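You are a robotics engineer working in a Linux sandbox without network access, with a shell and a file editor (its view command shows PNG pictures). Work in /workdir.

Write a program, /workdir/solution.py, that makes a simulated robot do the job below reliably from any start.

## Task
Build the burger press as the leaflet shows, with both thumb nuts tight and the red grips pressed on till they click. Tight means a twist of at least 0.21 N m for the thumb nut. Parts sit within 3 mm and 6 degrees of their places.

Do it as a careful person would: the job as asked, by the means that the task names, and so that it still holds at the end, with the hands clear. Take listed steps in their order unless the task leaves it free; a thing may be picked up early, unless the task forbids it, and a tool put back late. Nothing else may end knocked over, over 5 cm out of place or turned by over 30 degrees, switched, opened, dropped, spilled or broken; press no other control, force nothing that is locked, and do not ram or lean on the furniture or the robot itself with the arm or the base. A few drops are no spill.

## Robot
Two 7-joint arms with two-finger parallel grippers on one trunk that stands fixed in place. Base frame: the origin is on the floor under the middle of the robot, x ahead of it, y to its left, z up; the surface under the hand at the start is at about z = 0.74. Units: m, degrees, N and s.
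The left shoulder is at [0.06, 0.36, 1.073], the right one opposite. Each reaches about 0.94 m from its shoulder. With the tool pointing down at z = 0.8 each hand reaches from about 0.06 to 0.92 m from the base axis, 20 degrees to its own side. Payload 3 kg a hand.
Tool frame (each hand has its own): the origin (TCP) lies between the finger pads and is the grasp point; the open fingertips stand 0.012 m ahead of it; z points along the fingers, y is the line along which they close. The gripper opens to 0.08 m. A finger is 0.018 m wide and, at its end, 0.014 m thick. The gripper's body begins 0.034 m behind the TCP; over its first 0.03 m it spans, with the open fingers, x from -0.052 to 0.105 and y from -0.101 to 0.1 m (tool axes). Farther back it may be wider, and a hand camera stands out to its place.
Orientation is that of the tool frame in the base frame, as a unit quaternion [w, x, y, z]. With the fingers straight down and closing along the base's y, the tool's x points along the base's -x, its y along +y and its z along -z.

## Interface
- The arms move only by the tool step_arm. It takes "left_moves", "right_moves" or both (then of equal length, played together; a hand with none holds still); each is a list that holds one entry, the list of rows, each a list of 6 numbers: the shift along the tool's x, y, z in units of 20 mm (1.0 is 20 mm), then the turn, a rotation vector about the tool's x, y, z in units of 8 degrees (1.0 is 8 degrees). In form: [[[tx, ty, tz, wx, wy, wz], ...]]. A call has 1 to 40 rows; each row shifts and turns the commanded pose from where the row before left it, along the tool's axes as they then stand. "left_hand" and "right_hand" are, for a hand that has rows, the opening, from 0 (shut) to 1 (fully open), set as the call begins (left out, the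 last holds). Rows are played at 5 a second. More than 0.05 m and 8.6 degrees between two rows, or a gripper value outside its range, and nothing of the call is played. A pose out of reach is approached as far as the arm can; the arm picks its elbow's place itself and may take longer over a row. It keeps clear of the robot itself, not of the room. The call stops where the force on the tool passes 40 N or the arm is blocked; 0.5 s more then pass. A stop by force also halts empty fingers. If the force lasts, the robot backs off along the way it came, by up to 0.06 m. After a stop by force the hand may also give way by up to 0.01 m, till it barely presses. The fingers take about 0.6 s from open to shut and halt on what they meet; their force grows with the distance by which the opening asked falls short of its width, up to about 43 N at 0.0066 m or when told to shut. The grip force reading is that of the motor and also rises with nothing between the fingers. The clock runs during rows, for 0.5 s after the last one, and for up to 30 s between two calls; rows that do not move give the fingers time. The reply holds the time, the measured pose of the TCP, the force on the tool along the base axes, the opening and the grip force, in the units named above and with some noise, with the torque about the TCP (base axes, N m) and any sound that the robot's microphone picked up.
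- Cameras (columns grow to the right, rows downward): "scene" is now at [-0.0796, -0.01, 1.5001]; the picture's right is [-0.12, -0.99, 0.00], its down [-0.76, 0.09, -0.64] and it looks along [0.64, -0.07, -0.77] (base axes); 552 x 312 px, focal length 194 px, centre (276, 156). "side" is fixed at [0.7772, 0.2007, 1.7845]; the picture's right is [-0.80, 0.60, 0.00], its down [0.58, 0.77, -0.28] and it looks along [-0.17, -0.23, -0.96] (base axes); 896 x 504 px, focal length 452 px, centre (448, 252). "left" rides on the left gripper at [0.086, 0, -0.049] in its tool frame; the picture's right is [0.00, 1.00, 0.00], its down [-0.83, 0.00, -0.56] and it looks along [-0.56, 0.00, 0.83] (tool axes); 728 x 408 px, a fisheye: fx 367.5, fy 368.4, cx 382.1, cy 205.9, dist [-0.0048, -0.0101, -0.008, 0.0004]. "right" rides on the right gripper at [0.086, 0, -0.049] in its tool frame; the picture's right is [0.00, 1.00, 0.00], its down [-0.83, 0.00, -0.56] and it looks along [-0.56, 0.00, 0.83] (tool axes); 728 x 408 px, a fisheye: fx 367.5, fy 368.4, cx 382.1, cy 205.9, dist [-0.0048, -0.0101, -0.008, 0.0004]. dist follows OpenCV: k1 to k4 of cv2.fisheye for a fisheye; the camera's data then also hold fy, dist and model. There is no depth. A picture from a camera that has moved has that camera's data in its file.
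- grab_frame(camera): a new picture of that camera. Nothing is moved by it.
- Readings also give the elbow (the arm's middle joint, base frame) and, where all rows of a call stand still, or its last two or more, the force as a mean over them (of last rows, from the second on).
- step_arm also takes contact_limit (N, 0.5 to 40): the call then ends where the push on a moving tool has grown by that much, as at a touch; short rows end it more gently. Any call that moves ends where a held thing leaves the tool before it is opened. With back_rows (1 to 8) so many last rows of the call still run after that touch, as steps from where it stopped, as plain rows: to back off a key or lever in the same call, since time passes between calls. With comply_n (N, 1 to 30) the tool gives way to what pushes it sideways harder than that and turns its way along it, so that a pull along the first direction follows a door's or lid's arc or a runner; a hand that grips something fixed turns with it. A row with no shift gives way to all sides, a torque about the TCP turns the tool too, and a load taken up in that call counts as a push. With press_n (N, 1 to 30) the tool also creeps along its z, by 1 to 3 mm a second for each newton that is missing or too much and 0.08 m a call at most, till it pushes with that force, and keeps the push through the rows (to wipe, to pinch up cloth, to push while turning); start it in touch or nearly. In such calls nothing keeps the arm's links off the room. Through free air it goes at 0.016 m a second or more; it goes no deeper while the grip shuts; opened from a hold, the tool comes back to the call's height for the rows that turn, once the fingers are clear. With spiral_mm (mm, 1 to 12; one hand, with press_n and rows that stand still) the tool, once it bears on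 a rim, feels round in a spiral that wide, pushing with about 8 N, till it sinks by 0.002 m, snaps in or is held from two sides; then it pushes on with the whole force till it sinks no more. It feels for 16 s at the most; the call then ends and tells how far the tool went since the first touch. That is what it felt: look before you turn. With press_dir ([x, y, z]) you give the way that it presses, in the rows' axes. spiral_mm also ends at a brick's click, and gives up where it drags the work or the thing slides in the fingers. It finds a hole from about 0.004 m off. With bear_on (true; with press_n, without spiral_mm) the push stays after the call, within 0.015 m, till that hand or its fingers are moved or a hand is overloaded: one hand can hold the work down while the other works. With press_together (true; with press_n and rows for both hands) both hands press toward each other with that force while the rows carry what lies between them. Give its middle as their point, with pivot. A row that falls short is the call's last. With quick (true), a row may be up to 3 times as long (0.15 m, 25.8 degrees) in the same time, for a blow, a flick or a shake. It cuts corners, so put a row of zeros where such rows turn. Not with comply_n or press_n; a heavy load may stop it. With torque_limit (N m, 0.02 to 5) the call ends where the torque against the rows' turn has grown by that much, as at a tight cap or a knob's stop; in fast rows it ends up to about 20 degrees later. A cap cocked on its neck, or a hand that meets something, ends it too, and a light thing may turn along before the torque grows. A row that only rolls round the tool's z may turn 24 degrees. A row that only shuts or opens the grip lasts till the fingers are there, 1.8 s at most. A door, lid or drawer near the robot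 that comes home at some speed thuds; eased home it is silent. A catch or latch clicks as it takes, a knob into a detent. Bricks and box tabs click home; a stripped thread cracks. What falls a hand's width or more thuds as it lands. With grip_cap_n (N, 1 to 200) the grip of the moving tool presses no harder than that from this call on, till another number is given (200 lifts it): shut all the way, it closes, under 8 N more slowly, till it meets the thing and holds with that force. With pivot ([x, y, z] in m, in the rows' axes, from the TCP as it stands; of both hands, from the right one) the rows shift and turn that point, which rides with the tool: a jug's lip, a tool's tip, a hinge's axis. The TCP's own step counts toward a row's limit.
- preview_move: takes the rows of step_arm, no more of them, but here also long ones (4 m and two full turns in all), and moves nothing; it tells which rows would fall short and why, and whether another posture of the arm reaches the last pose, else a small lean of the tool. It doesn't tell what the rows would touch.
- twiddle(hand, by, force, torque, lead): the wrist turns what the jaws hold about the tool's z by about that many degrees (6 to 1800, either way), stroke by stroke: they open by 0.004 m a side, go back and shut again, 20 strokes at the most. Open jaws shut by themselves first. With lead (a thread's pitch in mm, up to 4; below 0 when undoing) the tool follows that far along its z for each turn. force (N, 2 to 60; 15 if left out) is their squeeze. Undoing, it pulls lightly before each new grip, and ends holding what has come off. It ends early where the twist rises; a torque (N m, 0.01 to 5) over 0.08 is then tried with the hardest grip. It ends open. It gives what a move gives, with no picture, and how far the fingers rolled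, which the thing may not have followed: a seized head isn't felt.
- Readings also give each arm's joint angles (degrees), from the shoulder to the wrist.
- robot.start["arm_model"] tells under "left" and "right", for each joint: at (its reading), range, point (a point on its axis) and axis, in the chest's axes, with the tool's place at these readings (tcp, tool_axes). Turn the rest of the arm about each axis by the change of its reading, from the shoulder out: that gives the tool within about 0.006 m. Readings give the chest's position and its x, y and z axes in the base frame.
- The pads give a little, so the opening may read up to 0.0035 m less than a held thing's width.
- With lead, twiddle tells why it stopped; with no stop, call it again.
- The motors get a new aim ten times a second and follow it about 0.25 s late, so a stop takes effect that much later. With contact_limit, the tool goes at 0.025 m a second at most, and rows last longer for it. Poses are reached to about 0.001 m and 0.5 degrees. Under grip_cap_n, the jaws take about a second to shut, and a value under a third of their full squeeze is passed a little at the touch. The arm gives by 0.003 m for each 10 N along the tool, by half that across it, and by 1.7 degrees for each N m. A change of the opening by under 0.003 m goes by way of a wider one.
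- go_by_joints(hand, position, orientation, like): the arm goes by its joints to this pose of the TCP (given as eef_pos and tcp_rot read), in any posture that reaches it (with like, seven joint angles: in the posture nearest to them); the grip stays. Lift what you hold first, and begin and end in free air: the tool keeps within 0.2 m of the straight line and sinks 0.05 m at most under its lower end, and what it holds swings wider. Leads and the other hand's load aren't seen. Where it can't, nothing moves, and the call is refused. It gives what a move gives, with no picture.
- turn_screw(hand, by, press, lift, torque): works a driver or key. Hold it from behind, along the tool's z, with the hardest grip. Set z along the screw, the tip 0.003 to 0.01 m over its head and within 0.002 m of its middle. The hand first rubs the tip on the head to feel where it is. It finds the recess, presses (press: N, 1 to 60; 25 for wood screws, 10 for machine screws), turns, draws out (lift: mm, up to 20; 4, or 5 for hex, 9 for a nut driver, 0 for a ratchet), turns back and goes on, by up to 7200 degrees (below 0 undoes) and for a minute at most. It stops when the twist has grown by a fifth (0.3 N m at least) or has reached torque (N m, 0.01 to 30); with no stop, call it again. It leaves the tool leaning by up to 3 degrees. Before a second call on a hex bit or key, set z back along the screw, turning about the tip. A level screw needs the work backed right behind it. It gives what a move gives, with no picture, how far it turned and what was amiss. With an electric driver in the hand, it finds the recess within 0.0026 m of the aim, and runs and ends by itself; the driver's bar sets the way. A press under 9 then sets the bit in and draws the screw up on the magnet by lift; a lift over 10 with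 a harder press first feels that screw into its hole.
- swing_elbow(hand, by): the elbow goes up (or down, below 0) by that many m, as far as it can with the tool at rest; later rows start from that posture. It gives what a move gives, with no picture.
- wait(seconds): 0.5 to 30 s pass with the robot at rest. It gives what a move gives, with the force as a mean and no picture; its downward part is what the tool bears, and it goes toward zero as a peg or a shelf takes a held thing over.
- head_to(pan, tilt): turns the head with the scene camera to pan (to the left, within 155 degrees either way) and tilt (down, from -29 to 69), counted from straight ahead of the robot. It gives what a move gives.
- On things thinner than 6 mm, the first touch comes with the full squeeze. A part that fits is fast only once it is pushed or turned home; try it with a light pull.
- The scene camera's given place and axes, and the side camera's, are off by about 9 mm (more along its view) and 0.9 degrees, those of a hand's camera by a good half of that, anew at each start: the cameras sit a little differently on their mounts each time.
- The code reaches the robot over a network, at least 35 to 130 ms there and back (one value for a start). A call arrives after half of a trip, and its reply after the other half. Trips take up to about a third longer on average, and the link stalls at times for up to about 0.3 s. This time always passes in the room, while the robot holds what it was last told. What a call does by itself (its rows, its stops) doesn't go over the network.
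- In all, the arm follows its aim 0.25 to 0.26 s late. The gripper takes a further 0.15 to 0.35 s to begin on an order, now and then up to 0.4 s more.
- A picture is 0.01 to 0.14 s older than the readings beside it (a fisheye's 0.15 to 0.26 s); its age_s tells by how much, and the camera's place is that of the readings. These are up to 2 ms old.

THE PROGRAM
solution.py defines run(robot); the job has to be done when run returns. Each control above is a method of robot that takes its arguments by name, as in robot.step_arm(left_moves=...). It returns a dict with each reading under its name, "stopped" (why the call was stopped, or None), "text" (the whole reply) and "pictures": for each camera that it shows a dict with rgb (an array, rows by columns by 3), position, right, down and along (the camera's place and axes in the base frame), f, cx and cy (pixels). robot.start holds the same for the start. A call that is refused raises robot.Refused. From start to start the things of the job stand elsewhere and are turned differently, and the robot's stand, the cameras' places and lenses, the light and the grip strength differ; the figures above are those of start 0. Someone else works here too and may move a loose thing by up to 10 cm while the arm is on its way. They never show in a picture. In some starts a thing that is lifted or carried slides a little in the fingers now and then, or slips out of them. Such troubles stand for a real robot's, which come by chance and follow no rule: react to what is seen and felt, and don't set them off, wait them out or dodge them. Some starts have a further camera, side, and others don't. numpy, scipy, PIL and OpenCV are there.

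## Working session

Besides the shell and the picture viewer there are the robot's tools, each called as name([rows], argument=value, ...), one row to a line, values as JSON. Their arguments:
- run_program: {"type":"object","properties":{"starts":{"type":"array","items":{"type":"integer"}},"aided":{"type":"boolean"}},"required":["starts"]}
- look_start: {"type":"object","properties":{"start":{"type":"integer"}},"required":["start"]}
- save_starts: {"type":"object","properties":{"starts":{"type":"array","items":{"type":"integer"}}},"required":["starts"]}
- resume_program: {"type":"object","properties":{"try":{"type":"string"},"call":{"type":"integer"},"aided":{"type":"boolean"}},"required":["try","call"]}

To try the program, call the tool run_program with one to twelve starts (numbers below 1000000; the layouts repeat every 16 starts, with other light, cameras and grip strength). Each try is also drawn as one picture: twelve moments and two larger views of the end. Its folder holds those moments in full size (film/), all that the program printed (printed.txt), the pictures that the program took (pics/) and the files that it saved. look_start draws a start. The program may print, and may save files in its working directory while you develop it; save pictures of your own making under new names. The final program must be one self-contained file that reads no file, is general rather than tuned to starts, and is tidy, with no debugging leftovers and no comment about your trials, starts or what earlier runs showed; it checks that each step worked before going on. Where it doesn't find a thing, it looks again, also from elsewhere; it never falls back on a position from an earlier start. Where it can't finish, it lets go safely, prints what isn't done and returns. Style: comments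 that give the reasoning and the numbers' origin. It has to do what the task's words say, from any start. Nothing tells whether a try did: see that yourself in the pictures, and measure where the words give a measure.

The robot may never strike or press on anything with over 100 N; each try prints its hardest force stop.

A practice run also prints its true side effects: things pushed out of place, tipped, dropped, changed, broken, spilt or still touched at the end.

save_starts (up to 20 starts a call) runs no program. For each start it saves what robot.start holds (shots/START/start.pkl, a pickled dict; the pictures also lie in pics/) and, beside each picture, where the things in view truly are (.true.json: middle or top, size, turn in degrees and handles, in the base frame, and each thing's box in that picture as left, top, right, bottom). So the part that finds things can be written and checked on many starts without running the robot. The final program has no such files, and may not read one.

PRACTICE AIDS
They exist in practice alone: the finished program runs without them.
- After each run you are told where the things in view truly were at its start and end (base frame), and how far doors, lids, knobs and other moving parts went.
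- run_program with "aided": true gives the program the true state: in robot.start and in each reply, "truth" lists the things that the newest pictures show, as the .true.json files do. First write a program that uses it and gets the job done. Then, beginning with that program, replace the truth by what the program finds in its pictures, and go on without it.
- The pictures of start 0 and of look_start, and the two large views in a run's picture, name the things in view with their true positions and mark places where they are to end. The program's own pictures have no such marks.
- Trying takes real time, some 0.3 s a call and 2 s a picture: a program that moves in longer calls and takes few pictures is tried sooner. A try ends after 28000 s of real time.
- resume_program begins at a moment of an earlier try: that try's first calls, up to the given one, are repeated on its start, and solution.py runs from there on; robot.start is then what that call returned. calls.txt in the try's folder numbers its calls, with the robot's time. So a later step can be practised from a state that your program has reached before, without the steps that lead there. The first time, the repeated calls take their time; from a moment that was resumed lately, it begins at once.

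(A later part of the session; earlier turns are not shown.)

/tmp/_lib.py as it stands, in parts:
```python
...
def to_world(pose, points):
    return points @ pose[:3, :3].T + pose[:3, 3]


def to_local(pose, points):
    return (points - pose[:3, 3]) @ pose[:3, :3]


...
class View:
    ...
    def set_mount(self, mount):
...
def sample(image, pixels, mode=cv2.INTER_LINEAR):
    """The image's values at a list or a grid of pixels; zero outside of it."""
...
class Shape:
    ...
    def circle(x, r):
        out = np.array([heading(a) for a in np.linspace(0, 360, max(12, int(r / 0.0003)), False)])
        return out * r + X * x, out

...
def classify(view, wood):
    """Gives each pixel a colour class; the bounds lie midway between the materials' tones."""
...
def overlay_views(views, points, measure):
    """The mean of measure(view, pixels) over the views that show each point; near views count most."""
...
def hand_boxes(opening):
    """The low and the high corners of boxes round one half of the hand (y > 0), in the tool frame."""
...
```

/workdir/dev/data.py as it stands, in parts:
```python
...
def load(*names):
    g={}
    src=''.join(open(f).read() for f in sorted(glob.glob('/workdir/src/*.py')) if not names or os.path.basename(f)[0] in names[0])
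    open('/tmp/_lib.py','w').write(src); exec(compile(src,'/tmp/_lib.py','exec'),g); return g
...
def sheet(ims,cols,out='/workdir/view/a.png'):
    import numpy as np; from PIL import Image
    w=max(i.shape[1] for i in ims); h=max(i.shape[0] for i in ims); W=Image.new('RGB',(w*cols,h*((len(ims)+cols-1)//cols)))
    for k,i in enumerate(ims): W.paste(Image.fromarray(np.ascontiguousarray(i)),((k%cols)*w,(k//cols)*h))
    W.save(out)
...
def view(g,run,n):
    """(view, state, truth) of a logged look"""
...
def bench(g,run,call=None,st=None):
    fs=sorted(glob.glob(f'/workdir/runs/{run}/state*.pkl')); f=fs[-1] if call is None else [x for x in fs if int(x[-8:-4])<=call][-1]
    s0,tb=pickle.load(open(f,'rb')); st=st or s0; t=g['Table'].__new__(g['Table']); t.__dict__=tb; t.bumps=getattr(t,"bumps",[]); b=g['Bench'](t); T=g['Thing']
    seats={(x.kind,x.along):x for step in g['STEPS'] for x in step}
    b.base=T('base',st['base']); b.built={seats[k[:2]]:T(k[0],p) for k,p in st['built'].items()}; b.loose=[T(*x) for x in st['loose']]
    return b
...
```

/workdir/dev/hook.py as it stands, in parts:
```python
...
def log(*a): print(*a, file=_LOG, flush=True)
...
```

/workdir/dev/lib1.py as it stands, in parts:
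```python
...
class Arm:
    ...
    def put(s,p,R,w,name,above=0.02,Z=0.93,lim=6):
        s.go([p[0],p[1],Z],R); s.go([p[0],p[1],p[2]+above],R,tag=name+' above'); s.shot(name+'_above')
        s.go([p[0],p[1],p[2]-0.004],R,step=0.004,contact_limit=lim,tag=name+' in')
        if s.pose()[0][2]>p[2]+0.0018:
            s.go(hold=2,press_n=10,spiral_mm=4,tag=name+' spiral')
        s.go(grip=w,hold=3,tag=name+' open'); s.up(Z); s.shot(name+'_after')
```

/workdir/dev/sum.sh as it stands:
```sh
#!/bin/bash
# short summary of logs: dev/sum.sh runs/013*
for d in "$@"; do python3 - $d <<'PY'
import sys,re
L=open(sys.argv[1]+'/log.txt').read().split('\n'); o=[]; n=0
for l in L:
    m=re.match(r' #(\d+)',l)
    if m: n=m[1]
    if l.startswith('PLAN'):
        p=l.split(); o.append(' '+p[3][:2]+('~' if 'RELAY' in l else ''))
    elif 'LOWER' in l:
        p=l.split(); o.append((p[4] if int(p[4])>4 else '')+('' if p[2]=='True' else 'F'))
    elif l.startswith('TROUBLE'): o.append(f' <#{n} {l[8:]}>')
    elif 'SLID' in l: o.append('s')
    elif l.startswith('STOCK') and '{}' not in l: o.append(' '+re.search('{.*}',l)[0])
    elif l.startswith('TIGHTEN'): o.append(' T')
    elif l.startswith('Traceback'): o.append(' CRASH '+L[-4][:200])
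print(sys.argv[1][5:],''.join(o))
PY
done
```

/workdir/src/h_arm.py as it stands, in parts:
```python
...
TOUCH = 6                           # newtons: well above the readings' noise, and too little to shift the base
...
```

run_program(starts=[48,49,50,51,52,53,54,55], aided=true)

```text
start 48: the program ran to its end; ended at 807 s after 454 calls; force stops 0; side effects: none; picture: runs/013_start48/film.png
truly, at the start (base frame, m): press base middle [0.506, -0.018, 0.813], turned -1.0 degrees; mould disc middle [0.426, 0.113, 0.746], turned -98.0 degrees; mould ring middle [0.532, 0.321, 0.77], turned 55.0 degrees; plunger middle [0.57, -0.239, 0.796], turned -115.0 degrees; mould disc middle [0.626, 0.132, 0.755], turned -7.0 degrees; mould ring middle [0.644, 0.26, 0.77], turned -77.0 degrees; plunger middle [0.503, -0.379, 0.796], turned -135.0 degrees; mould disc middle [0.726, 0.146, 0.755], turned 87.0 degrees; mould ring middle [0.756, 0.245, 0.77], turned -73.0 degrees; plunger middle [0.603, -0.133, 0.796], turned -149.0 degrees; bridge bar middle [0.763, -0.078, 0.756], turned -89.0 degrees; spacer tube middle [0.698, 0.003, 0.785], turned 8.0 degrees; spacer tube middle [0.505, -0.237, 0.785], turned 146.0 degrees; palm grip middle [0.674, -0.459, 0.766], turned 163.0 degrees; palm grip middle [0.749, -0.433, 0.766], turned -2.0 degrees; palm grip middle [0.69, -0.096, 0.766], turned 75.0 degrees
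truly, at the end (base frame, m): press base middle [0.494, -0.015, 0.812], turned -2.0 degrees; mould disc middle [0.496, -0.016, 0.771], turned -111.0 degrees; mould ring middle [0.418, -0.012, 0.782], turned 87.0 degrees; plunger middle [0.571, -0.018, 0.827], turned -141.0 degrees; mould disc middle [0.419, -0.012, 0.767], turned -73.0 degrees; mould ring middle [0.573, -0.018, 0.79], turned -176.0 degrees; plunger middle [0.416, -0.012, 0.819], turned -65.0 degrees; mould disc middle [0.574, -0.018, 0.775], turned 135.0 degrees; mould ring middle [0.495, -0.016, 0.786], turned -73.0 degrees; plunger middle [0.493, -0.015, 0.823], turned -138.0 degrees; bridge bar middle [0.492, -0.015, 0.842], turned 178.0 degrees; spacer tube middle [0.37, -0.01, 0.794], turned 58.0 degrees; spacer tube middle [0.619, -0.02, 0.807], turned 118.0 degrees; palm grip middle [0.674, -0.459, 0.766], turned 163.0 degrees; palm grip middle [0.749, -0.433, 0.766], turned -2.0 degrees; palm grip middle [0.69, -0.096, 0.766], turned 75.0 degrees
Looking the table over again: the disc won't go into its place.
Looking the table over again: the disc slipped out of the fingers.
Looking the table over again: the ring slipped out of the fingers.
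Looking the table over again: the nut slipped out of the fingers.
dev stop

start 49: the program ran to its end; ended at 518 s after 277 calls; force stops 0; side effects: tee tub is still touched; picture: runs/013_start49/film.png
truly, at the start (base frame, m): press base middle [0.588, -0.17, 0.815], turned -90.0 degrees; mould disc middle [0.563, 0.03, 0.755], turned -90.0 degrees; mould ring middle [0.467, 0.063, 0.76], turned 32.0 degrees; plunger middle [0.471, -0.341, 0.787], turned -154.0 degrees; mould disc middle [0.653, 0.033, 0.755], turned -90.0 degrees; mould ring middle [0.625, 0.201, 0.77], turned 118.0 degrees; plunger middle [0.479, -0.483, 0.791], turned -78.0 degrees; mould disc middle [0.515, 0.186, 0.755], turned -162.0 degrees; mould ring middle [0.752, 0.134, 0.77], turned -90.0 degrees; plunger middle [0.644, -0.406, 0.796], turned 159.0 degrees; bridge bar middle [0.768, -0.17, 0.756], turned -89.0 degrees; spacer tube middle [0.78, 0.21, 0.785], turned -162.0 degrees; spacer tube middle [0.725, 0.062, 0.785], turned -170.0 degrees; palm grip middle [0.403, -0.543, 0.757], turned 29.0 degrees; palm grip middle [0.66, -0.563, 0.766], turned 4.0 degrees; palm grip middle [0.768, -0.451, 0.766], turned -173.0 degrees
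truly, at the end (base frame, m): press base middle [0.588, -0.17, 0.815], turned -90.0 degrees; mould disc middle [0.588, -0.17, 0.774], turned -177.0 degrees; mould ring middle [0.588, -0.248, 0.789], turned 2.0 degrees; plunger middle [0.471, -0.341, 0.787], turned -154.0 degrees; mould disc middle [0.588, -0.092, 0.774], turned -132.0 degrees; mould ring middle [0.588, -0.092, 0.789], turned 140.0 degrees; plunger middle [0.479, -0.483, 0.791], turned -78.0 degrees; mould disc middle [0.588, -0.248, 0.774], turned -177.0 degrees; mould ring middle [0.589, -0.169, 0.789], turned -166.0 degrees; plunger middle [0.644, -0.406, 0.796], turned 159.0 degrees; bridge bar middle [0.768, -0.17, 0.756], turned -89.0 degrees; spacer tube middle [0.78, 0.21, 0.785], turned -162.0 degrees; spacer tube middle [0.725, 0.062, 0.785], turned -170.0 degrees; palm grip middle [0.403, -0.543, 0.757], turned 29.0 degrees; palm grip middle [0.66, -0.563, 0.766], turned 4.0 degrees; palm grip middle [0.768, -0.451, 0.766], turned -173.0 degrees
Looking the table over again: the ring hasn't stayed in its place.
Looking the table over again: the ring isn't where it was.
Looking the table over again: no ring is to be seen.
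Looking the table over again: the right hand met something on its way down.
dev stop

start 50: the program ran to its end; ended at 427 s after 284 calls; force stops 0; side effects: none; picture: runs/013_start50/film.png
truly, at the start (base frame, m): press base middle [0.638, -0.27, 0.815], turned -90.0 degrees; mould disc middle [0.742, -0.148, 0.755], turned 36.0 degrees; mould ring middle [0.679, -0.048, 0.77], turned -140.0 degrees; plunger middle [0.516, -0.576, 0.787], turned -22.0 degrees; mould disc middle [0.54, 0.008, 0.752], turned 170.0 degrees; mould ring middle [0.701, 0.093, 0.77], turned 71.0 degrees; plunger middle [0.758, -0.586, 0.796], turned -132.0 degrees; mould disc middle [0.805, -0.004, 0.755], turned 93.0 degrees; mould ring middle [0.799, 0.095, 0.77], turned 141.0 degrees; plunger middle [0.675, -0.562, 0.796], turned 160.0 degrees; bridge bar middle [0.818, -0.27, 0.756], turned -89.0 degrees; spacer tube middle [0.729, -0.32, 0.785], turned -131.0 degrees; spacer tube middle [0.512, -0.166, 0.749], turned -91.0 degrees; palm grip middle [0.771, -0.667, 0.766], turned -136.0 degrees; palm grip middle [0.846, -0.568, 0.766], turned -138.0 degrees; palm grip middle [0.517, -0.44, 0.756], turned 74.0 degrees
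truly, at the end (base frame, m): press base middle [0.638, -0.27, 0.815], turned -90.0 degrees; mould disc middle [0.638, -0.348, 0.774], turned 45.0 degrees; mould ring middle [0.679, -0.048, 0.77], turned -140.0 degrees; plunger middle [0.516, -0.576, 0.787], turned -22.0 degrees; mould disc middle [0.638, -0.27, 0.774], turned -131.0 degrees; mould ring middle [0.701, 0.093, 0.77], turned 71.0 degrees; plunger middle [0.758, -0.586, 0.796], turned -132.0 degrees; mould disc middle [0.638, -0.192, 0.774], turned 138.0 degrees; mould ring middle [0.799, 0.095, 0.77], turned 141.0 degrees; plunger middle [0.675, -0.562, 0.796], turned 160.0 degrees; bridge bar middle [0.818, -0.27, 0.756], turned -89.0 degrees; spacer tube middle [0.729, -0.32, 0.785], turned -131.0 degrees; spacer tube middle [0.512, -0.166, 0.749], turned -91.0 degrees; palm grip middle [0.771, -0.667, 0.766], turned -136.0 degrees; palm grip middle [0.846, -0.568, 0.766], turned -138.0 degrees; palm grip middle [0.517, -0.44, 0.756], turned 74.0 degrees
Looking the table over again: the disc slipped out of the fingers.
Looking the table over again: no disc is to be seen.
Looking the table over again: no disc is to be seen.
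Looking the table over again: no disc is to be seen.
dev stop

start 51: the program ran to its end; ended at 528 s after 284 calls; force stops 0; side effects: press bridge is still touched; picture: runs/013_start51/film.png
truly, at the start (base frame, m): press base middle [0.528, -0.214, 0.812], turned 113.0 degrees; mould disc middle [0.594, 0.035, 0.755], turned 25.0 degrees; mould ring middle [0.539, 0.148, 0.767], turned -116.0 degrees; plunger middle [0.562, -0.554, 0.796], turned -21.0 degrees; mould disc middle [0.71, 0.007, 0.755], turned 11.0 degrees; mould ring middle [0.67, 0.162, 0.77], turned 47.0 degrees; plunger middle [0.652, -0.544, 0.796], turned -76.0 degrees; mould disc middle [0.795, 0.037, 0.755], turned -90.0 degrees; mould ring middle [0.794, 0.173, 0.77], turned -85.0 degrees; plunger middle [0.737, -0.07, 0.796], turned -3.0 degrees; bridge bar middle [0.758, -0.293, 0.756], turned -104.0 degrees; spacer tube middle [0.723, -0.123, 0.785], turned 81.0 degrees; spacer tube middle [0.887, -0.237, 0.775], turned -160.0 degrees; palm grip middle [0.452, -0.42, 0.757], turned 76.0 degrees; palm grip middle [0.726, -0.555, 0.766], turned -115.0 degrees; palm grip middle [0.632, -0.411, 0.766], turned 135.0 degrees
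truly, at the end (base frame, m): press base middle [0.527, -0.214, 0.812], turned 113.0 degrees; mould disc middle [0.498, -0.143, 0.768], turned 4.0 degrees; mould ring middle [0.56, -0.286, 0.789], turned -103.0 degrees; plunger middle [0.496, -0.143, 0.82], turned 52.0 degrees; mould disc middle [0.56, -0.286, 0.774], turned 14.0 degrees; mould ring middle [0.498, -0.144, 0.783], turned 4.0 degrees; plunger middle [0.558, -0.285, 0.826], turned -46.0 degrees; mould disc middle [0.529, -0.215, 0.771], turned -175.0 degrees; mould ring middle [0.529, -0.214, 0.786], turned -133.0 degrees; plunger middle [0.527, -0.213, 0.823], turned 26.0 degrees; bridge bar middle [0.52, -0.211, 0.911], turned -67.0 degrees; spacer tube middle [0.478, -0.099, 0.796], turned 65.0 degrees; spacer tube middle [0.577, -0.329, 0.805], turned -85.0 degrees; palm grip middle [0.452, -0.42, 0.757], turned 76.0 degrees; palm grip middle [0.726, -0.555, 0.766], turned -115.0 degrees; palm grip middle [0.632, -0.411, 0.766], turned 135.0 degrees
Looking the table over again: the base isn't where it was.
                          ^^^^^
  File "solution.py", line 1650, in <genexpr>
    goals = (self.bench.best_pose(arm.hand, part, arm.hold, group) for group in places)
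                                                                                ^^^^^^
  File "solution.py", line 1160, in resting_places
    for tilt in (0, *FALLEN[part.kind]):
                     ~~~~~~^^^^^^^^^^^
KeyError: 'bar'

start 52: the program ran to its end; ended at 680 s after 341 calls; force stops 0; side effects: press ring2 is still touched; picture: runs/013_start52/film.png
truly, at the start (base frame, m): press base middle [0.514, -0.176, 0.811], turned 149.0 degrees; mould disc middle [0.585, 0.023, 0.755], turned -149.0 degrees; mould ring middle [0.608, 0.114, 0.77], turned 29.0 degrees; plunger middle [0.847, -0.491, 0.796], turned -96.0 degrees; mould disc middle [0.701, 0.051, 0.755], turned 170.0 degrees; mould ring middle [0.71, 0.137, 0.77], turned -90.0 degrees; plunger middle [0.677, -0.398, 0.796], turned -123.0 degrees; mould disc middle [0.803, 0.204, 0.755], turned -118.0 degrees; mould ring middle [0.793, 0.106, 0.77], turned -4.0 degrees; plunger middle [0.828, -0.396, 0.796], turned -40.0 degrees; bridge bar middle [0.818, -0.17, 0.756], turned -89.0 degrees; spacer tube middle [0.626, 0.28, 0.749], turned 7.0 degrees; spacer tube middle [0.709, -0.136, 0.785], turned -47.0 degrees; palm grip middle [0.602, -0.564, 0.766], turned 125.0 degrees; palm grip middle [0.709, -0.538, 0.766], turned 159.0 degrees; palm grip middle [0.624, -0.503, 0.766], turned -69.0 degrees
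truly, at the end (base frame, m): press base middle [0.497, -0.149, 0.811], turned 153.0 degrees; mould disc middle [0.567, -0.184, 0.773], turned -124.0 degrees; mould ring middle [0.567, -0.184, 0.788], turned 39.0 degrees; plunger middle [0.847, -0.491, 0.796], turned -96.0 degrees; mould disc middle [0.429, -0.113, 0.767], turned -167.0 degrees; mould ring middle [0.429, -0.113, 0.781], turned -97.0 degrees; plunger middle [0.677, -0.398, 0.796], turned -123.0 degrees; mould disc middle [0.498, -0.149, 0.77], turned 157.0 degrees; mould ring middle [0.498, -0.149, 0.801], turned -33.0 degrees; plunger middle [0.828, -0.396, 0.796], turned -40.0 degrees; bridge bar middle [0.818, -0.17, 0.756], turned -89.0 degrees; spacer tube middle [0.626, 0.28, 0.749], turned 7.0 degrees; spacer tube middle [0.709, -0.136, 0.785], turned -47.0 degrees; palm grip middle [0.602, -0.564, 0.766], turned 125.0 degrees; palm grip middle [0.709, -0.538, 0.766], turned 159.0 degrees; palm grip middle [0.624, -0.503, 0.766], turned -69.0 degrees
Looking the table over again: the disc isn't where it was.
Looking the table over again: the disc slipped out of the fingers.
Looking the table over again: the base isn't where it was.
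Looking the table over again: the ring won't go into its place.
dev stop

start 53: the program ran to its end; ended at 576 s after 325 calls; force stops 0; side effects: press bridge is still touched; picture: runs/013_start53/film.png
truly, at the start (base frame, m): press base middle [0.588, -0.17, 0.815], turned -90.0 degrees; mould disc middle [0.414, -0.014, 0.746], turned -177.0 degrees; mould ring middle [0.575, 0.195, 0.77], turned 146.0 degrees; plunger middle [0.479, -0.398, 0.791], turned -67.0 degrees; mould disc middle [0.623, 0.036, 0.755], turned -171.0 degrees; mould ring middle [0.662, 0.195, 0.77], turned -96.0 degrees; plunger middle [0.766, -0.482, 0.796], turned -50.0 degrees; mould disc middle [0.724, 0.048, 0.755], turned 102.0 degrees; mould ring middle [0.77, 0.182, 0.77], turned -41.0 degrees; plunger middle [0.774, -0.356, 0.796], turned -178.0 degrees; bridge bar middle [0.768, -0.17, 0.756], turned -89.0 degrees; spacer tube middle [0.489, 0.008, 0.775], turned 55.0 degrees; spacer tube middle [0.7, -0.285, 0.785], turned -120.0 degrees; palm grip middle [0.618, -0.511, 0.766], turned -22.0 degrees; palm grip middle [0.668, -0.45, 0.766], turned 125.0 degrees; palm grip middle [0.755, -0.56, 0.766], turned -169.0 degrees
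truly, at the end (base frame, m): press base middle [0.587, -0.17, 0.815], turned -89.0 degrees; mould disc middle [0.587, -0.169, 0.774], turned 180.0 degrees; mould ring middle [0.588, -0.249, 0.789], turned 66.0 degrees; plunger middle [0.588, -0.249, 0.826], turned 13.0 degrees; mould disc middle [0.588, -0.248, 0.774], turned 143.0 degrees; mould ring middle [0.585, -0.093, 0.789], turned -88.0 degrees; plunger middle [0.585, -0.093, 0.826], turned 2.0 degrees; mould disc middle [0.586, -0.092, 0.774], turned 133.0 degrees; mould ring middle [0.587, -0.169, 0.789], turned -103.0 degrees; plunger middle [0.587, -0.169, 0.826], turned -152.0 degrees; bridge bar middle [0.586, -0.17, 0.907], turned -89.0 degrees; spacer tube middle [0.588, -0.295, 0.804], turned 77.0 degrees; spacer tube middle [0.586, -0.045, 0.804], turned -110.0 degrees; palm grip middle [0.618, -0.511, 0.766], turned -22.0 degrees; palm grip middle [0.668, -0.45, 0.766], turned 125.0 degrees; palm grip middle [0.755, -0.56, 0.766], turned -169.0 degrees
Looking the table over again: the tube slipped out of the fingers.
Looking the table over again: the base isn't where it was.
                          ^^^^^
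  File "solution.py", line 1650, in <genexpr>
    goals = (self.bench.best_pose(arm.hand, part, arm.hold, group) for group in places)
                                                                                ^^^^^^
  File "solution.py", line 1160, in resting_places
    for tilt in (0, *FALLEN[part.kind]):
                     ~~~~~~^^^^^^^^^^^
KeyError: 'bar'

start 54: the program ran to its end; ended at 880 s after 500 calls; force stops 0; side effects: none; picture: runs/013_start54/film.png
truly, at the start (base frame, m): press base middle [0.588, -0.22, 0.815], turned -90.0 degrees; mould disc middle [0.67, 0.15, 0.755], turned -150.0 degrees; mould ring middle [0.477, -0.159, 0.765], turned -30.0 degrees; plunger middle [0.693, -0.602, 0.796], turned -74.0 degrees; mould disc middle [0.427, -0.246, 0.746], turned 92.0 degrees; mould ring middle [0.579, 0.169, 0.77], turned -54.0 degrees; plunger middle [0.518, -0.595, 0.796], turned 24.0 degrees; mould disc middle [0.484, 0.01, 0.751], turned 68.0 degrees; mould ring middle [0.77, 0.095, 0.77], turned 115.0 degrees; plunger middle [0.823, -0.482, 0.792], turned -71.0 degrees; bridge bar middle [0.768, -0.22, 0.756], turned -89.0 degrees; spacer tube middle [0.767, -0.038, 0.785], turned -150.0 degrees; spacer tube middle [0.594, 0.085, 0.785], turned 104.0 degrees; palm grip middle [0.475, -0.397, 0.756], turned -137.0 degrees; palm grip middle [0.486, -0.518, 0.756], turned -130.0 degrees; palm grip middle [0.581, -0.487, 0.766], turned -47.0 degrees
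truly, at the end (base frame, m): press base middle [0.587, -0.22, 0.815], turned -89.0 degrees; mould disc middle [0.586, -0.142, 0.774], turned -136.0 degrees; mould ring middle [0.587, -0.298, 0.789], turned -14.0 degrees; plunger middle [0.587, -0.22, 0.826], turned 15.0 degrees; mould disc middle [0.587, -0.22, 0.774], turned 159.0 degrees; mould ring middle [0.587, -0.221, 0.789], turned -75.0 degrees; plunger middle [0.587, -0.298, 0.826], turned 112.0 degrees; mould disc middle [0.587, -0.298, 0.774], turned 78.0 degrees; mould ring middle [0.586, -0.142, 0.789], turned 21.0 degrees; plunger middle [0.586, -0.142, 0.826], turned -9.0 degrees; bridge bar middle [0.587, -0.219, 0.845], turned -89.0 degrees; spacer tube middle [0.585, -0.095, 0.804], turned -161.0 degrees; spacer tube middle [0.588, -0.345, 0.804], turned 60.0 degrees; palm grip middle [0.587, -0.22, 0.877], turned -51.0 degrees; palm grip middle [0.587, -0.298, 0.877], turned -74.0 degrees; palm grip middle [0.586, -0.142, 0.877], turned 9.0 degrees
Looking the table over again: the right hand met something on its way down.
Looking the table over again: the right hand met something on its way down.
Looking the table over again: the right hand met something on its way down.
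dev stop

start 55: the program ran to its end; ended at 504 s after 285 calls; force stops 0; side effects: press bridge is still touched; picture: runs/013_start55/film.png
truly, at the start (base frame, m): press base middle [0.638, -0.12, 0.815], turned -90.0 degrees; mould disc middle [0.492, -0.039, 0.746], turned -91.0 degrees; mould ring middle [0.61, 0.245, 0.77], turned 25.0 degrees; plunger middle [0.575, -0.351, 0.796], turned 14.0 degrees; mould disc middle [0.703, 0.083, 0.755], turned -90.0 degrees; mould ring middle [0.714, 0.207, 0.77], turned -175.0 degrees; plunger middle [0.691, -0.354, 0.796], turned 26.0 degrees; mould disc middle [0.793, 0.086, 0.755], turned -90.0 degrees; mould ring middle [0.812, 0.247, 0.77], turned -176.0 degrees; plunger middle [0.876, -0.319, 0.792], turned -98.0 degrees; bridge bar middle [0.818, -0.12, 0.756], turned -89.0 degrees; spacer tube middle [0.867, -0.25, 0.775], turned 160.0 degrees; spacer tube middle [0.517, -0.196, 0.775], turned 98.0 degrees; palm grip middle [0.636, -0.452, 0.766], turned 44.0 degrees; palm grip middle [0.738, -0.486, 0.766], turned -176.0 degrees; palm grip middle [0.557, -0.482, 0.766], turned -94.0 degrees
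truly, at the end (base frame, m): press base middle [0.638, -0.12, 0.815], turned -90.0 degrees; mould disc middle [0.638, -0.198, 0.774], turned -132.0 degrees; mould ring middle [0.639, -0.042, 0.789], turned 39.0 degrees; plunger middle [0.638, -0.12, 0.826], turned 32.0 degrees; mould disc middle [0.638, -0.042, 0.774], turned -54.0 degrees; mould ring middle [0.637, -0.197, 0.789], turned -163.0 degrees; plunger middle [0.637, -0.197, 0.826], turned 51.0 degrees; mould disc middle [0.638, -0.12, 0.774], turned -61.0 degrees; mould ring middle [0.638, -0.12, 0.789], turned -179.0 degrees; plunger middle [0.639, -0.042, 0.826], turned 23.0 degrees; bridge bar middle [0.638, -0.121, 0.906], turned -89.0 degrees; spacer tube middle [0.638, 0.004, 0.804], turned -150.0 degrees; spacer tube middle [0.638, -0.245, 0.804], turned 71.0 degrees; palm grip middle [0.636, -0.452, 0.766], turned 44.0 degrees; palm grip middle [0.738, -0.486, 0.766], turned -176.0 degrees; palm grip middle [0.557, -0.482, 0.766], turned -94.0 degrees
Looking the table over again: the base isn't where it was.
                          ^^^^^
  File "solution.py", line 1650, in <genexpr>
    goals = (self.bench.best_pose(arm.hand, part, arm.hold, group) for group in places)
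                                                                                ^^^^^^
  File "solution.py", line 1160, in resting_places
    for tilt in (0, *FALLEN[part.kind]):
                     ~~~~~~^^^^^^^^^^^
KeyError: 'bar'
```

```bash
cd /workdir; dev/sum.sh runs/013*
```

```text
013_start48  di di diFFF <#98 the disc won't go into its place>s di <#142 the disc slipped out of the fingers> di6 ri ri <#222 the ring slipped out of the fingers> ri ri pl pl pl tu tu ba6 nu nu <#454 the nut slipped out of the fingers>
013_start49  di di di ri <#105 the ring hasn't stayed in its place> ri ri <#158 the ring isn't where it was> {'ring': 1} {'ring': 1} {'ring': 1} ri <#248 no ring is to be seen> ri~ <#277 the right hand met something on its way down>
013_start50  di di <#55 the disc slipped out of the fingers> <#56 the left arm was stopped on its way> {'disc': 1} {'disc': 1} {'disc': 1} dis6 <#145 no disc is to be seen> {'disc': 1} {'disc': 1} {'disc': 1} <#216 no disc is to be seen> {'disc': 1} {'disc': 1} {'disc': 1} <#284 no disc is to be seen>
013_start51  di6 di6 di ri ri ris pl pl pl tu tu5 ba <#282 the base isn't where it was> CRASH KeyError: 'bar' CRASH KeyError: 'bar'
013_start52  di6 di <#52 the disc isn't where it was> di8 di <#115 the disc slipped out of the fingers> diF15F <#178 the base isn't where it was> di8 ri9 ri ri9F9F9F <#341 the ring won't go into its place>
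013_start53  di di di6 ri ri ri pl pl pl tu <#231 the tube slipped out of the fingers> tu tu ba~ ba <#323 the base isn't where it was> CRASH KeyError: 'bar' CRASH KeyError: 'bar'
013_start54  di di di ri ri ris pl pl pl tu tu5 ba <#267 the right hand met something on its way down> ba <#297 the right hand met something on its way down> ba~ ba <#342 the right hand met something on its way down> ba10 nu6 nu T T grs grs grs
013_start55  di di di ri ri ri pl pl pl tu tu ba~ ba <#283 the base isn't where it was> CRASH KeyError: 'bar' CRASH KeyError: 'bar'
```

```bash
cd /workdir; for s in 48 50 52 53; do echo == $s; grep -B3 'TROUBLE.*slipped' runs/013_start$s/log.txt | grep '^ #' | sed -E 's/stopped in row/ROW/; s/\((left|right) hand\)//; s/; the commanded pose is now the measured one//; s/ j \[[^]]*\]//; s/contact_limit/cl/' | cut -c1-170; done
```

```text
== 48
 #141 249.9 l 2 {'left_hand': 0.0} [0.5331, 0.1525, 0.7644] F [0.6, 0.4, -0.8] w 0.052 
 #142 252.1 l 10  [0.5325, 0.1523, 0.8664] F [0.1, -0.9, 1.5] w 0.0 ROW 9 : the held thing left the tool
 #221 393.6 l 2 {'left_hand': 0.0} [0.6446, 0.2602, 0.788] F [-1.3, 0.5, -0.3] w 0.0586 
 #222 395.9 l 11  [0.6445, 0.2594, 0.8866] F [-0.9, 0.8, 1.1] w 0.0001 ROW 9 : the held thing left the tool
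 #453 804.2 l 2 {'left_hand': 0.0} [0.4641, -0.1594, 0.761] F [-0.1, 0.2, -0.4] w 0.0312 
 #454 806.8 l 11  [0.465, -0.1577, 0.8932] F [-0.2, 0.3, 0.6] w 0.0002 ROW 11 : the held thing left the tool
== 50
 #53 98.3 r 2 {'right_hand': 0.0} [0.5366, 0.0073, 0.762] F [0.1, -0.9, -0.1] w 0.052 
 #54 101.0 r 11  [0.5364, 0.0063, 0.9187] F [0.3, 0.9, -0.8] w 0.052 
 #55 103.3 r 8  [0.6374, -0.2712, 0.9176] F [-0.2, 0.0, 0.2] w 0.042 heard: thud
== 52
 #113 242.2 l 2 {'left_hand': 0.0} [0.8032, 0.2043, 0.7662] F [0.6, 0.5, -0.1] w 0.0513 
 #114 244.8 l 10  [0.8018, 0.2051, 0.9148] F [0.5, 1.1, -1.2] w 0.0513 
 #115 246.6 l 11  [0.668, 0.031, 0.9198] F [-1.8, -1.9, -0.1] w 0.0 heard: thud | ROW 7 : the held thing left the tool
== 53
 #229 415.7 r 2 {'right_hand': 0.0} [0.4895, 0.009, 0.8075] F [0.8, 0.3, 0.0] w 0.0194 
 #230 418.5 r 11  [0.4906, 0.0083, 0.9653] F [0.3, -0.8, -0.5] w 0.0194 
 #231 420.4 r 8  [0.557, -0.2059, 0.9668] F [0.4, -2.2, -0.6] w 0.0002 heard: thud | ROW 7 : the held thing left the tool
```

```bash
cd /workdir; cat > dev/lg.sh <<'EOF'
#!/bin/bash
# lg.sh run from to : log lines between two call numbers, shortened
awk -v a=$2 -v b=$3 '/^ #/{n=substr($1,2)+0} n>=a&&n<=b' /workdir/runs/$1/log.txt | sed -E "s/stopped in row ([0-9]+) \((left|right) hand\): the force on the tool changed.*/TOUCH\1/; s/; the commanded pose is now the measured one//; s/ j \[[^]]*\]//; s/contact_limit/cl/; s/[{}',:]//g; s/ [0-9]+\.[0-9] ([lr]) / \1 /; s/\b0\./\./g; s/ +/ /g" | awk '/^ miss/{printf " M%s",substr($0,6);next}{printf "\n%s",$0}END{print ""}' | cut -c1-${4:-190}
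EOF
chmod +x dev/lg.sh; dev/lg.sh 013_start52 143 180; dev/lg.sh 013_start52 295 314
```

```text
 #144 l 10 cl 6 [.7766 .181 .7662] F [-.3 -.7 -.5] w .0718  M [-1.2 .7 -.3] [-.0 .0 -.0]
 LOOSE v56 disc moved [-.1 -.1 .0] cred .65 ERR [-.3 .2 .1] tilt .0/0
 #147 l 1 cl 6 [.7781 .1796 .7671] F [.4 .0 -.4] w .0718  M [.4 -.6 .6] [-.0 .0 -.0]
 #148 l 2 left_hand .0 [.7781 .1796 .7668] F [.1 .1 -.3] w .0517 
 #149 l 10 [.7792 .1786 .915] F [.5 -.7 -.1] w .0517 
 #150 l 17 [.5126 -.1659 .9176] F [.0 -.7 .1] w .0513 
 HOLD v57 disc foot by [1.3 .2 .0] [.0 -.0 -.0] agr .53 ERR [-.2 .9 1.8] tilt 2.5/2
 PRESS v57 moved [.1 -.8 -.0] [-.0 -.0 .0] agr .63 ERR [.5 -1.0 -1.7] tilt 2.5/2
 AIM off seat [.0 .0 .0]
 #153 l 25 cl 6 [.5125 -.1674 .7912] F [-.1 .3 .0] w .0513  M [.5 .9 -5.0] [-.0 .2 -.1]
 #154 l 1 cl 6 [.5133 -.1689 .7923] F [-.5 -.1 -.5] w .0513  M [1.1 -.6 1.1] [.2 -.3 -.0]
 #155 l 2 cl 6 [.5118 -.1691 .7881] F [.1 .5 .4] w .0513 stopped in row 2 (left hand) TOUCHh M [-.6 -.7 .9] [-.4 .1 -.2]
 LOWER disc False calls 3 off [-.8 -.6 8.2]
 #156 l 4 cl 15 [.5121 -.1672 .8044] F [1.5 -.2 .1] w .0513  M [.4 1.0 .2] [.2 -.3 -.0]
 #157 l 8 [.5116 -.168 .9156] F [-.1 .1 -.6] w .0513 
 #158 l 1 [.5112 -.1683 .9167] F [-.3 .8 -.3] w .0513 
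 HOLD v58 disc foot by [-.1 -.0 .0] [-.0 -.0 -.0] agr .53 ERR [-.2 .7 1.7] tilt 2.4/2
 PRESS v58 moved [-.0 .3 -.0] [.0 .0 -.0] agr .64 ERR [.4 -.7 -1.7] tilt 2.5/2
 AIM off seat [.0 .0 .0]
 #161 l 25 cl 6 [.5116 -.1674 .7984] F [.2 .8 -.2] w .0513  M [-.3 .5 2.2] [-.1 -.3 .2]
 #162 l 2 cl 6 [.512 -.1687 .7906] F [.4 .0 -.2] w .0513  M [-.2 -.8 -.6] [-.1 .2 .3]
 #163 l 1 cl 6 [.5138 -.1672 .7875] F [-.6 -.7 2.7] w .0513  M [1.5 .8 .3] [-.1 -.2 -.3]
 #164 l 4 cl 6 [.5133 -.1673 .7872] F [-.4 -.6 -1.2] w .0513 stopped in row 3 (left hand) TOUCHh M [-.9 .0 10.2] [.2 .0 .2]
 #165 l 2 press_n 10 spiral_mm 4 [.5089 -.1667 .7835] F [-3.4 -1.0 .8] w .0513 the left tool went since the first touch [-.0043 .0007 -.0033] | stopped in row 2 (left hand) it sank and bears
 #166 l 3 cl 6 [.509 -.1668 .7834] F [-2.1 .4 1.8] w .0513 stopped in row 3 (left hand) TOUCHh M [-.2 -.0 6.6] [.2 -.1 -.0]
 #167 l 2 press_n 10 spiral_mm 4 [.5056 -.1609 .7829] F [-6.5 -5.5 9.0] w .0513 the left tool went since the first touch [-.0033 .0058 -.0003]
 #168 l 3 cl 6 [.5056 -.1609 .7829] F [-.3 -1.2 .8] w .0513 stopped in row 3 (left hand) TOUCHh M [-.3 .1 6.3] [-.0 -.0 .1]
 #169 l 2 press_n 10 spiral_mm 4 [.5042 -.1614 .783] F [-.3 .3 .3] w .0513 the left tool went since the first touch [-.0016 -.0002 .0001] | stopped in row 2 (left hand) it sank and bears aga
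 #170 l 3 cl 10 [.5043 -.1618 .783] F [-.1 -.2 .3] w .0513 stopped in row 3 (left hand) TOUCHh M [-.2 -.3 6.5] [.0 -.0 .1]
 #171 l 2 press_n 10 spiral_mm 4 [.4974 -.1536 .7828] F [2.6 -4.3 7.8] w .0513 the left tool went since the first touch [-.0069 .0082 -.0001]
 #172 l 3 cl 15 [.4975 -.1536 .7827] F [-.2 .5 .5] w .0513 stopped in row 3 (left hand) TOUCHh M [-.2 .1 6.5] [.1 -.1 -.0]
 #173 l 2 press_n 10 spiral_mm 4 [.4967 -.1425 .7826] F [-8.0 -6.4 8.8] w .0513 the left tool went since the first touch [-.0008 .0113 -.0001]
 #174 l 3 cl 20 [.497 -.1426 .7825] F [-13.6 -.9 21.5] w .0513  M [.0 -.0 6.5] [.1 .1 -.1]
 #175 l 2 press_n 10 spiral_mm 4 [.496 -.1395 .7828] F [1.1 2.5 1.3] w .0513 the left tool went since the first touch [-.0012 .0031 .0003] | stopped in row 2 (left hand) it sank and bears ag
 LOWER disc False calls 15 off [-16.4 28.1 2.8]
 #176 l 8 cl 15 [.5096 -.1682 .8035] F [-.5 .6 -.3] w .0513  M [-2.0 -.4 -.7] [-.0 -.0 -.0]
 #177 l 8 [.5097 -.1704 .9169] F [-.7 .8 -.8] w .0513 
 #178 l 1 [.5114 -.1672 .9169] F [-.3 .7 .1] w .0513 
 HOLD v59 disc foot by [-.3 -.0 -.0] [-.0 .0 -.0] agr .54 ERR [.1 .5 .9] tilt 2.6/2
TROUBLE the base isnt where it was
 PRESS v59 moved [.0 .0 .0] [.0 .0 .0] agr .05 ERR [15.4 -21.7 -1.7] tilt 2.5/2
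 MOUNT v59 disc False [-1.1 .7 136.9] agr .54 ERR [.1 .5 .9] tilt 2.6/2

 #295 l 11 cl 6 [.7932 .106 .7869] F [.0 .3 .4] w .0792  M [.0 -.6 -1.1] [-.1 -.2 .4]
 LOOSE v89 ring moved [.1 -.1 -.0] cred .59 ERR [.3 .5 -.0] tilt .0/0
 #298 l 1 cl 6 [.7932 .1058 .7878] F [.6 -.4 -1.0] w .0792  M [-.1 -.7 -.2] [.1 .1 -.1]
 #299 l 2 left_hand .0 [.7938 .1057 .7878] F [-.2 -.2 -.1] w .0577 
 #300 l 10 [.7928 .1073 .9342] F [.0 .2 -1.0] w .0577 
 #301 l 9 [.4926 -.1477 .9386] F [-.4 .1 -1.8] w .0577 
 HOLD v90 ring foot by [-.7 .2 -.0] [.0 .0 -.0] agr .63 ERR [.7 -.8 .6] tilt 2.7/3
 PRESS v90 moved [1.7 -1.9 -.0] [.0 .0 -.1] agr .63 ERR [1.6 -1.4 -2.4] tilt 2.4/2
 AIM off seat [.1 .1 .0]
 #304 l 24 cl 6 [.5 -.1497 .821] F [.0 .5 -1.1] w .0577  M [3.2 -.9 -1.1] [-.1 -.0 .1]
 #305 l 1 cl 6 [.4971 -.1495 .8174] F [.7 .5 -1.3] w .0577  M [.1 -.6 .3] [-.1 .1 .1]
 #306 l 1 cl 6 [.4986 -.1488 .8132] F [-.1 .1 -1.7] w .0577  M [1.4 .2 .1] [-.1 -.0 .1]
 #307 l 6 cl 6 [.4973 -.1482 .8025] F [-.4 -1.2 .3] w .0577 stopped in row 6 (left hand) TOUCHh M [-1.9 .9 5.6] [.2 .0 -.0]
 #308 l 2 cl 6 [.4975 -.1482 .8024] F [-.8 .2 -.5] w .0577 stopped in row 2 (left hand) TOUCHh M [-.0 .1 5.6] [.3 .2 -.0]
 #309 l 2 cl 6 [.4976 -.1484 .8024] F [-.9 -.5 .0] w .0577 stopped in row 2 (left hand) TOUCHh M [-.1 -.1 5.6] [.0 .0 .0]
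 #310 l 2 cl 10 [.4977 -.1484 .8024] F [.2 .2 -.7] w .0577 stopped in row 2 (left hand) TOUCHh M [-.1 .1 5.6] [.0 .0 .0]
 #311 l 2 cl 15 [.4975 -.1482 .8024] F [-3.7 .0 8.1] w .0577  M [-.4 .3 5.6] [-.1 -.1 .0]
 #312 l 2 cl 20 [.4975 -.1482 .8023] F [-5.0 4.1 18.5] w .0577  M [-.2 .1 5.5] [.0 -.2 -.0]
 LOWER ring False calls 9 off [-.4 .9 2.5]
 #313 l 6 cl 15 [.4967 -.148 .8197] F [-.1 .3 -2.1] w .0577  M [.2 .7 -10.4] [-.1 -.2 .1]
 #314 l 8 [.4964 -.148 .9357] F [.4 .1 -.9] w .0577 
```

```bash
cd /workdir; grep -E 'PLAN|PRESS|LOWER|MOUNT|HOLD' runs/013_start48/log.txt | sed -E 's/\b0\./\./g; s/,//g' | cut -c1-125 | head -28; dev/lg.sh 013_start48 74 82 170;  cat runs/013*/log.txt | grep spiral | sed -E 's/.*first touch[^]]*\]//' | sort | uniq -c
```

```text
PLAN call 22 disc [42.5 11.3 74.5] .0 right cost 3.4 9.3s tilt 0 pitch -0 at [.0 .0 16.5] open .072 goal [50.6 -1.8 76.6]
  HOLD v17 disc  foot by [-.9 .2 -.0] [.0 -.0 -.0] agr .55 ERR [-.0 .6 -1.1] tilt 1.2/1
  PRESS v17 moved [.5 .5 -.0] [.0 .0 .1] agr .60 ERR [-.2 .6 -.9] tilt 1.3/1
  LOWER disc True calls 4 off [-.1 -.1 .6]
  PRESS v18 moved [-.2 .4 .0] [-.0 -.0 -.0] agr .60 ERR [-.4 1.0 -.9] tilt 1.3/1
  MOUNT v18 disc True [-.5 -.6 -.0] agr .69 ERR [.1 .5 -1.3] tilt 1.3/1
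PLAN call 42 disc [62.5 13.2 75.5] -.078 left cost 3.4 2.8s tilt 0 pitch -0 at [.0 .0 15.0] open .072 goal [42.9 -1.6 76.4]
  HOLD v21 disc  foot by [-.1 .2 -.0] [-.0 -.0 .0] agr .59 ERR [-.7 -.8 -.5] tilt 1.1/1
  PRESS v21 moved [.3 -.8 -.0] [-.0 -.0 -.2] agr .59 ERR [-.1 .2 -.9] tilt 1.3/1
  LOWER disc True calls 4 off [-.1 -.6 1.0]
  PRESS v22 moved [-2.1 -1.4 -.0] [.0 .0 .3] agr .50 ERR [-2.1 -1.2 -.9] tilt 1.3/1
  MOUNT v22 disc True [2.0 1.5 .1] agr .58 ERR [-.1 -.7 -1.0] tilt 1.3/1
PLAN call 65 disc [72.5 14.7 75.5] .078 left cost 3.6 1.0s tilt 0 pitch -0 at [.0 .0 15.0] open .072 goal [58.3 -2.0 76.7]
  HOLD v25 disc  foot by [-.6 .2 -.0] [-.0 -.0 .0] agr .60 ERR [.1 -.5 -.0] tilt 1.1/1
  PRESS v25 moved [2.5 1.1 -.0] [-.0 -.0 -.4] agr .51 ERR [.4 -.1 -.9] tilt 1.3/1
  LOWER disc False calls 3 off [-.6 -.6 10.3]
  HOLD v26 disc  foot by [-.0 -.0 -.0] [-.0 -.0 .0] agr .60 ERR [.8 -.5 .3] tilt 1.4/1
  PRESS v26 moved [-.0 .1 -.0] [-.0 -.0 -.0] agr .51 ERR [.3 .0 -.9] tilt 1.3/1
  LOWER disc False calls 3 off [.3 -.1 11.0]
  HOLD v27 disc  foot by [-.0 .0 -.0] [-.0 -.0 .0] agr .59 ERR [.4 -.8 -.6] tilt 1.4/1
  PRESS v27 moved [-.0 -.1 .0] [-.0 -.0 -.1] agr .51 ERR [.3 -.1 -.9] tilt 1.3/1
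  LOWER disc False calls 3 off [.1 -.4 9.9]
  MOUNT v27 disc False [-.8 -.8 24.2] agr .01 ERR [.4 -.5 -.2] tilt 1.2/1
  HOLD v28 disc SLID foot by [.1 .1 3.0] [.0 .3 -.0] agr .59 ERR [.6 -.4 -.2] tilt .4/1
PLAN call 133 disc [53.2 15.2 75.5] .078 left cost 3.5 1.4s tilt 0 pitch -0 at [.0 .0 15.0] open .072 goal [58.5 -1.9 76.8]
  MOUNT v45 disc False [-52.3 171.4 84.3] agr .00 ERR [-1.4 .2 102.1] tilt .2/0
PLAN call 167 disc [53.3 15.3 75.5] .078 left cost 3.5 2.0s tilt 0 pitch -0 at [.0 .0 15.0] open .072 goal [58.5 -1.9 76.7]
  HOLD v62 disc  foot by [-1.0 .3 -.0] [.0 -.0 .0] agr .59 ERR [.4 -.6 -.5] tilt 1.1/1

 #74 l 2 left_hand .0 [.7263 .1458 .765] F [-.5 -.3 -.6] w .0518 
 #75 l 10 [.7252 .1462 .9143] F [-.7 -.5 -1.0] w .0518 
 #76 l 5 [.5827 -.019 .9139] F [.4 -.1 -.8] w .0518 
 HOLD v25 disc foot by [-.6 .2 -.0] [-.0 -.0 .0] agr .60 ERR [.1 -.5 -.0] tilt 1.1/1
 PRESS v25 moved [2.5 1.1 -.0] [-.0 -.0 -.4] agr .51 ERR [.4 -.1 -.9] tilt 1.3/1
 AIM off seat [.0 .0 .0]
 #79 l 24 cl 6 [.5855 -.0202 .7987] F [-.3 -.1 -1.3] w .0518  M [1.2 -.7 .0] [.1 -.2 -.2]
 #80 l 2 cl 6 [.5851 -.0191 .7939] F [.2 .3 -.3] w .0518  M [.6 .4 .2] [-.0 -.2 .2]
 #81 l 1 cl 6 [.5841 -.02 .7927] F [-1.1 -.6 .5] w .0518 stopped in row 1 (left hand) TOUCHh M [-.5 -.5 3.0] [-.0 -.2 .2]
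 LOWER disc False calls 3 off [-.6 -.6 10.3]
 #82 l 3 cl 15 [.5843 -.0201 .8063] F [.2 -.9 -.7] w .0518  M [.1 -.6 -.4] [.0 .6 .3]
      6 
      6  | stopped in row 2 (left hand): it sank and bears again, or is held from two sides; the commanded pose is now the measured one
      8  | stopped in row 2 (right hand): it sank and bears again, or is held from two sides; the commanded pose is now the measured one
```

```bash
cd /workdir; cat > dev/u1.py <<'EOF'
import sys; sys.path.insert(0,'/workdir/dev')
from data import *
g=load(); globals().update({k:v for k,v in g.items() if k[0]!='_'})
np.set_printoptions(suppress=True,precision=4)
run=sys.argv[1]
v,st,tr=view(g,run,int(sys.argv[2])); b=bench(g,run,st=st)
tool=v.tool.copy(); tool[:3,3]=eval(sys.argv[3]); print(v.hand,'x',tool[:3,0],'z',tool[:3,2])
low,high=hand_boxes(float(sys.argv[4]))
for name,pts in [(t.kind,to_world(t.pose,t.shape.surface)) for t in b.things]+[('clutter',b.table.clutter)]:
    l=to_local(tool,pts); l0=l.copy(); l[:,1]=abs(l[:,1]); o=np.sqrt((np.maximum(np.maximum(low-l[:,None],l[:,None]-high),0)**2).sum(-1))
    for j in range(8):
        if o[:,j].min()<0.014: i=o[:,j].argmin(); print(name,round(o[i,j],4),'box',j,pts[i],l0[i], 'top',l0[o[:,j]<o[i,j]+.008][:,2].min().round(4))
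EOF
python3 dev/u1.py 013_start48 25 "[.5841,-.02,.7927]" .052; grep -A12 "^PLAN.*bar" runs/013_start54/log.txt | grep -E "PLAN|stopped|LOOSE|miss" | cut -c1-130; grep -A12 "^PLAN.*RELAY" runs/013_start49/log.txt | grep -E "PLAN|stopped|LOOSE|miss" | cut -c1-130
```

```text
left x [-0.6298  0.7767 -0.0108] z [ 0.0204  0.0027 -0.9998]
base 0.0041 box 3 [ 0.626  -0.0171  0.8788] [-0.0251  0.0358 -0.0852] top -0.0869
base 0.0127 box 4 [ 0.6244 -0.0233  0.8787] [-0.0289  0.0307 -0.0852] top -0.0869
PLAN call 261 bar [76.8, -22.0, 75.6] 0.0 right cost 8.0 8.0s tilt 8 pitch 8 at [-15.0, 0.0, 15.0] open 0.050 goal [58.9, -22.0, 8
    miss [0.4, -0.9, -1.6] [0.1, -0.1, 0.0]
  LOOSE v59 bar moved [-0.6, 1.1, 0.0] cred 0.73 ERR [-0.3, 0.7, 0.0] tilt 0.0/0
 #267 488.3 r 10 {'contact_limit': 6} [0.768, -0.2334, 0.7709] F [0.2, 0.4, -0.4] w 0.0501 j [79, -21, 49, -67] stopped in row 10 
    miss [0.1, 0.9, 5.9] [0.0, 0.4, 0.0]
PLAN call 292 bar [76.8, -22.0, 75.6] 0.0 right cost 8.3 7.5s tilt 16 pitch 16 at [0.0, 0.0, 16.5] open 0.042 goal [58.8, -22.0, 8
    miss [-0.1, -0.5, 0.8] [0.0, 0.3, -0.1]
  LOOSE v74 bar moved [0.5, -0.4, 0.0] cred 0.73 ERR [0.7, -0.6, 0.0] tilt 0.0/0
 #297 541.7 r 11 {'contact_limit': 6} [0.7699, -0.2229, 0.7763] F [0.4, 0.0, -0.4] w 0.0421 j [83, -8, 42, 97] stopped in row 11 (
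    miss [1.2, -2.3, 9.8] [-0.1, -0.2, -0.1]
PLAN call 322 bar [76.8, -22.0, 75.6] RELAY right cost 15.9 6.0s tilt 10 pitch -0 at [-54.0, 0.0, 19.3] open 0.042 goal [76.8, -28
    miss [-1.1, -0.3, -0.5] [-0.1, -0.2, 0.0]
  LOOSE v89 bar moved [-0.5, 1.4, 0.0] cred 0.87 ERR [-0.3, 0.9, -0.0] tilt 0.0/0
    miss [0.3, -0.4, -0.8] [-0.0, -0.2, 0.0]
  LOOSE v90 bar moved [-0.1, 0.0, 0.0] cred 0.67 ERR [-0.4, 0.9, -0.0] tilt 0.0/0
    miss [-0.1, 1.3, -0.9] [-0.2, 0.3, -0.2]
    miss [-0.2, 0.0, 1.4] [0.1, 0.1, -0.0]
PLAN call 336 bar [76.9, -27.9, 75.6] 0.0 right cost 7.8 6.4s tilt 0 pitch -0 at [0.0, 0.0, 13.7] open 0.050 goal [58.8, -22.0, 83
    miss [-0.1, -1.1, -0.2] [0.2, -0.2, -0.0]
  LOOSE v92 bar moved [-0.1, 0.1, 0.0] cred 0.67 ERR [-0.6, 1.1, -0.0] tilt 0.2/0
 #342 625.9 r 11 {'contact_limit': 6} [0.7688, -0.2787, 0.7695] F [0.1, 0.7, 1.1] w 0.05 j [80, -57, 58, -58] stopped in row 11 (r
    miss [0.4, 0.2, 5.8] [-0.0, 0.3, -0.1]
PLAN call 367 bar [76.9, -28.0, 75.6] 0.0 right cost 10.2 6.7s tilt 24 pitch 24 at [0.0, 0.0, 16.5] open 0.050 goal [58.8, -22.0, 
    miss [0.9, -1.0, 2.2] [0.1, -0.2, -0.0]
  LOOSE v107 bar moved [-0.9, 1.2, 0.0] cred 0.59 ERR [-0.6, 0.8, 0.0] tilt 0.0/0
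    miss [-0.6, 0.9, -0.0] [0.1, -0.3, -0.0]
  LOOSE v108 bar moved [-0.0, 0.0, 0.0] cred 0.58 ERR [-0.6, 0.8, 0.0] tilt 0.0/0
PLAN call 275 ring [92.5, -44.8, 77.2] RELAY right cost 16.5 28.9s tilt 31 pitch 88 at [9.0, 0.0, 30.3] open 0.067 goal [43.2, 6.7
 #277 517.9 r 24 {'contact_limit': 6} [0.897, -0.4683, 0.8427] F [0.5, -0.8, 2.2] w 0.0665 j [62, 86, 48, -135] stopped in row 22 
    miss [1.0, -1.9, 22.1] [-0.2, -0.0, -0.2]
```

```bash
cd /workdir; python3 dev/u1.py 013_start54 59 "[0.768, -0.2334, 0.7709]" .05 | grep clutter; python3 dev/u1.py 013_start54 74 "[0.7699, -0.2229, 0.7763]" .042| grep clutter; python3 dev/u1.py 013_start54 92 "[0.7688, -0.2787, 0.7695]" .05| grep clutter; cat > dev/u2.py <<'EOF'
import sys; sys.path.insert(0,'/workdir/dev')
from data import *
g=load(); globals().update({k:v for k,v in g.items() if k[0]!='_'})
ims=[]
for run in sys.argv[1:]:
  _,st,_=view(g,run,16); b=bench(g,run,30)
  V=[view(g,run,n)[0] for n in range(1,15)]
  for v in V: v.set_mount(st['arms'][v.hand][0]); classify(v,st['arms'][v.hand][1])
  P=np.stack(np.meshgrid(np.arange(1.0,.8,-.001),np.arange(-0.05,-.6,-.001),indexing='ij'),-1)
  for z in (0.742,0.805):
    im=overlay_views(V,np.dstack([P,np.full(P.shape[:2],z)]),lambda v,p:sample(v.rgb,p).astype(np.float32)).clip(0,255).astype(np.uint8).copy(); c=b.table.clutter
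    for p in c[abs(c[:,2]-.805)<0.001]: cv2.circle(im,(int((-.05-p[1])*1000),int((1-p[0])*1000)),1,(255,0,255),-1)
    ims.append(im)
sheet(ims,2)
EOF
python3 dev/u2.py 013_start54 013_start49 013_start53
```

```text
clutter 0.005 box 3 [ 0.8699 -0.1991  0.818 ] [-0.0257 -0.1026 -0.0509] top -0.0663
clutter 0.0025 box 3 [ 0.873 -0.253  0.805] [-0.0231  0.1024 -0.0365] top -0.0382
clutter 0.0 box 3 [ 0.87  -0.295  0.805] [ 0.0186 -0.101  -0.0349] top -0.0349
```

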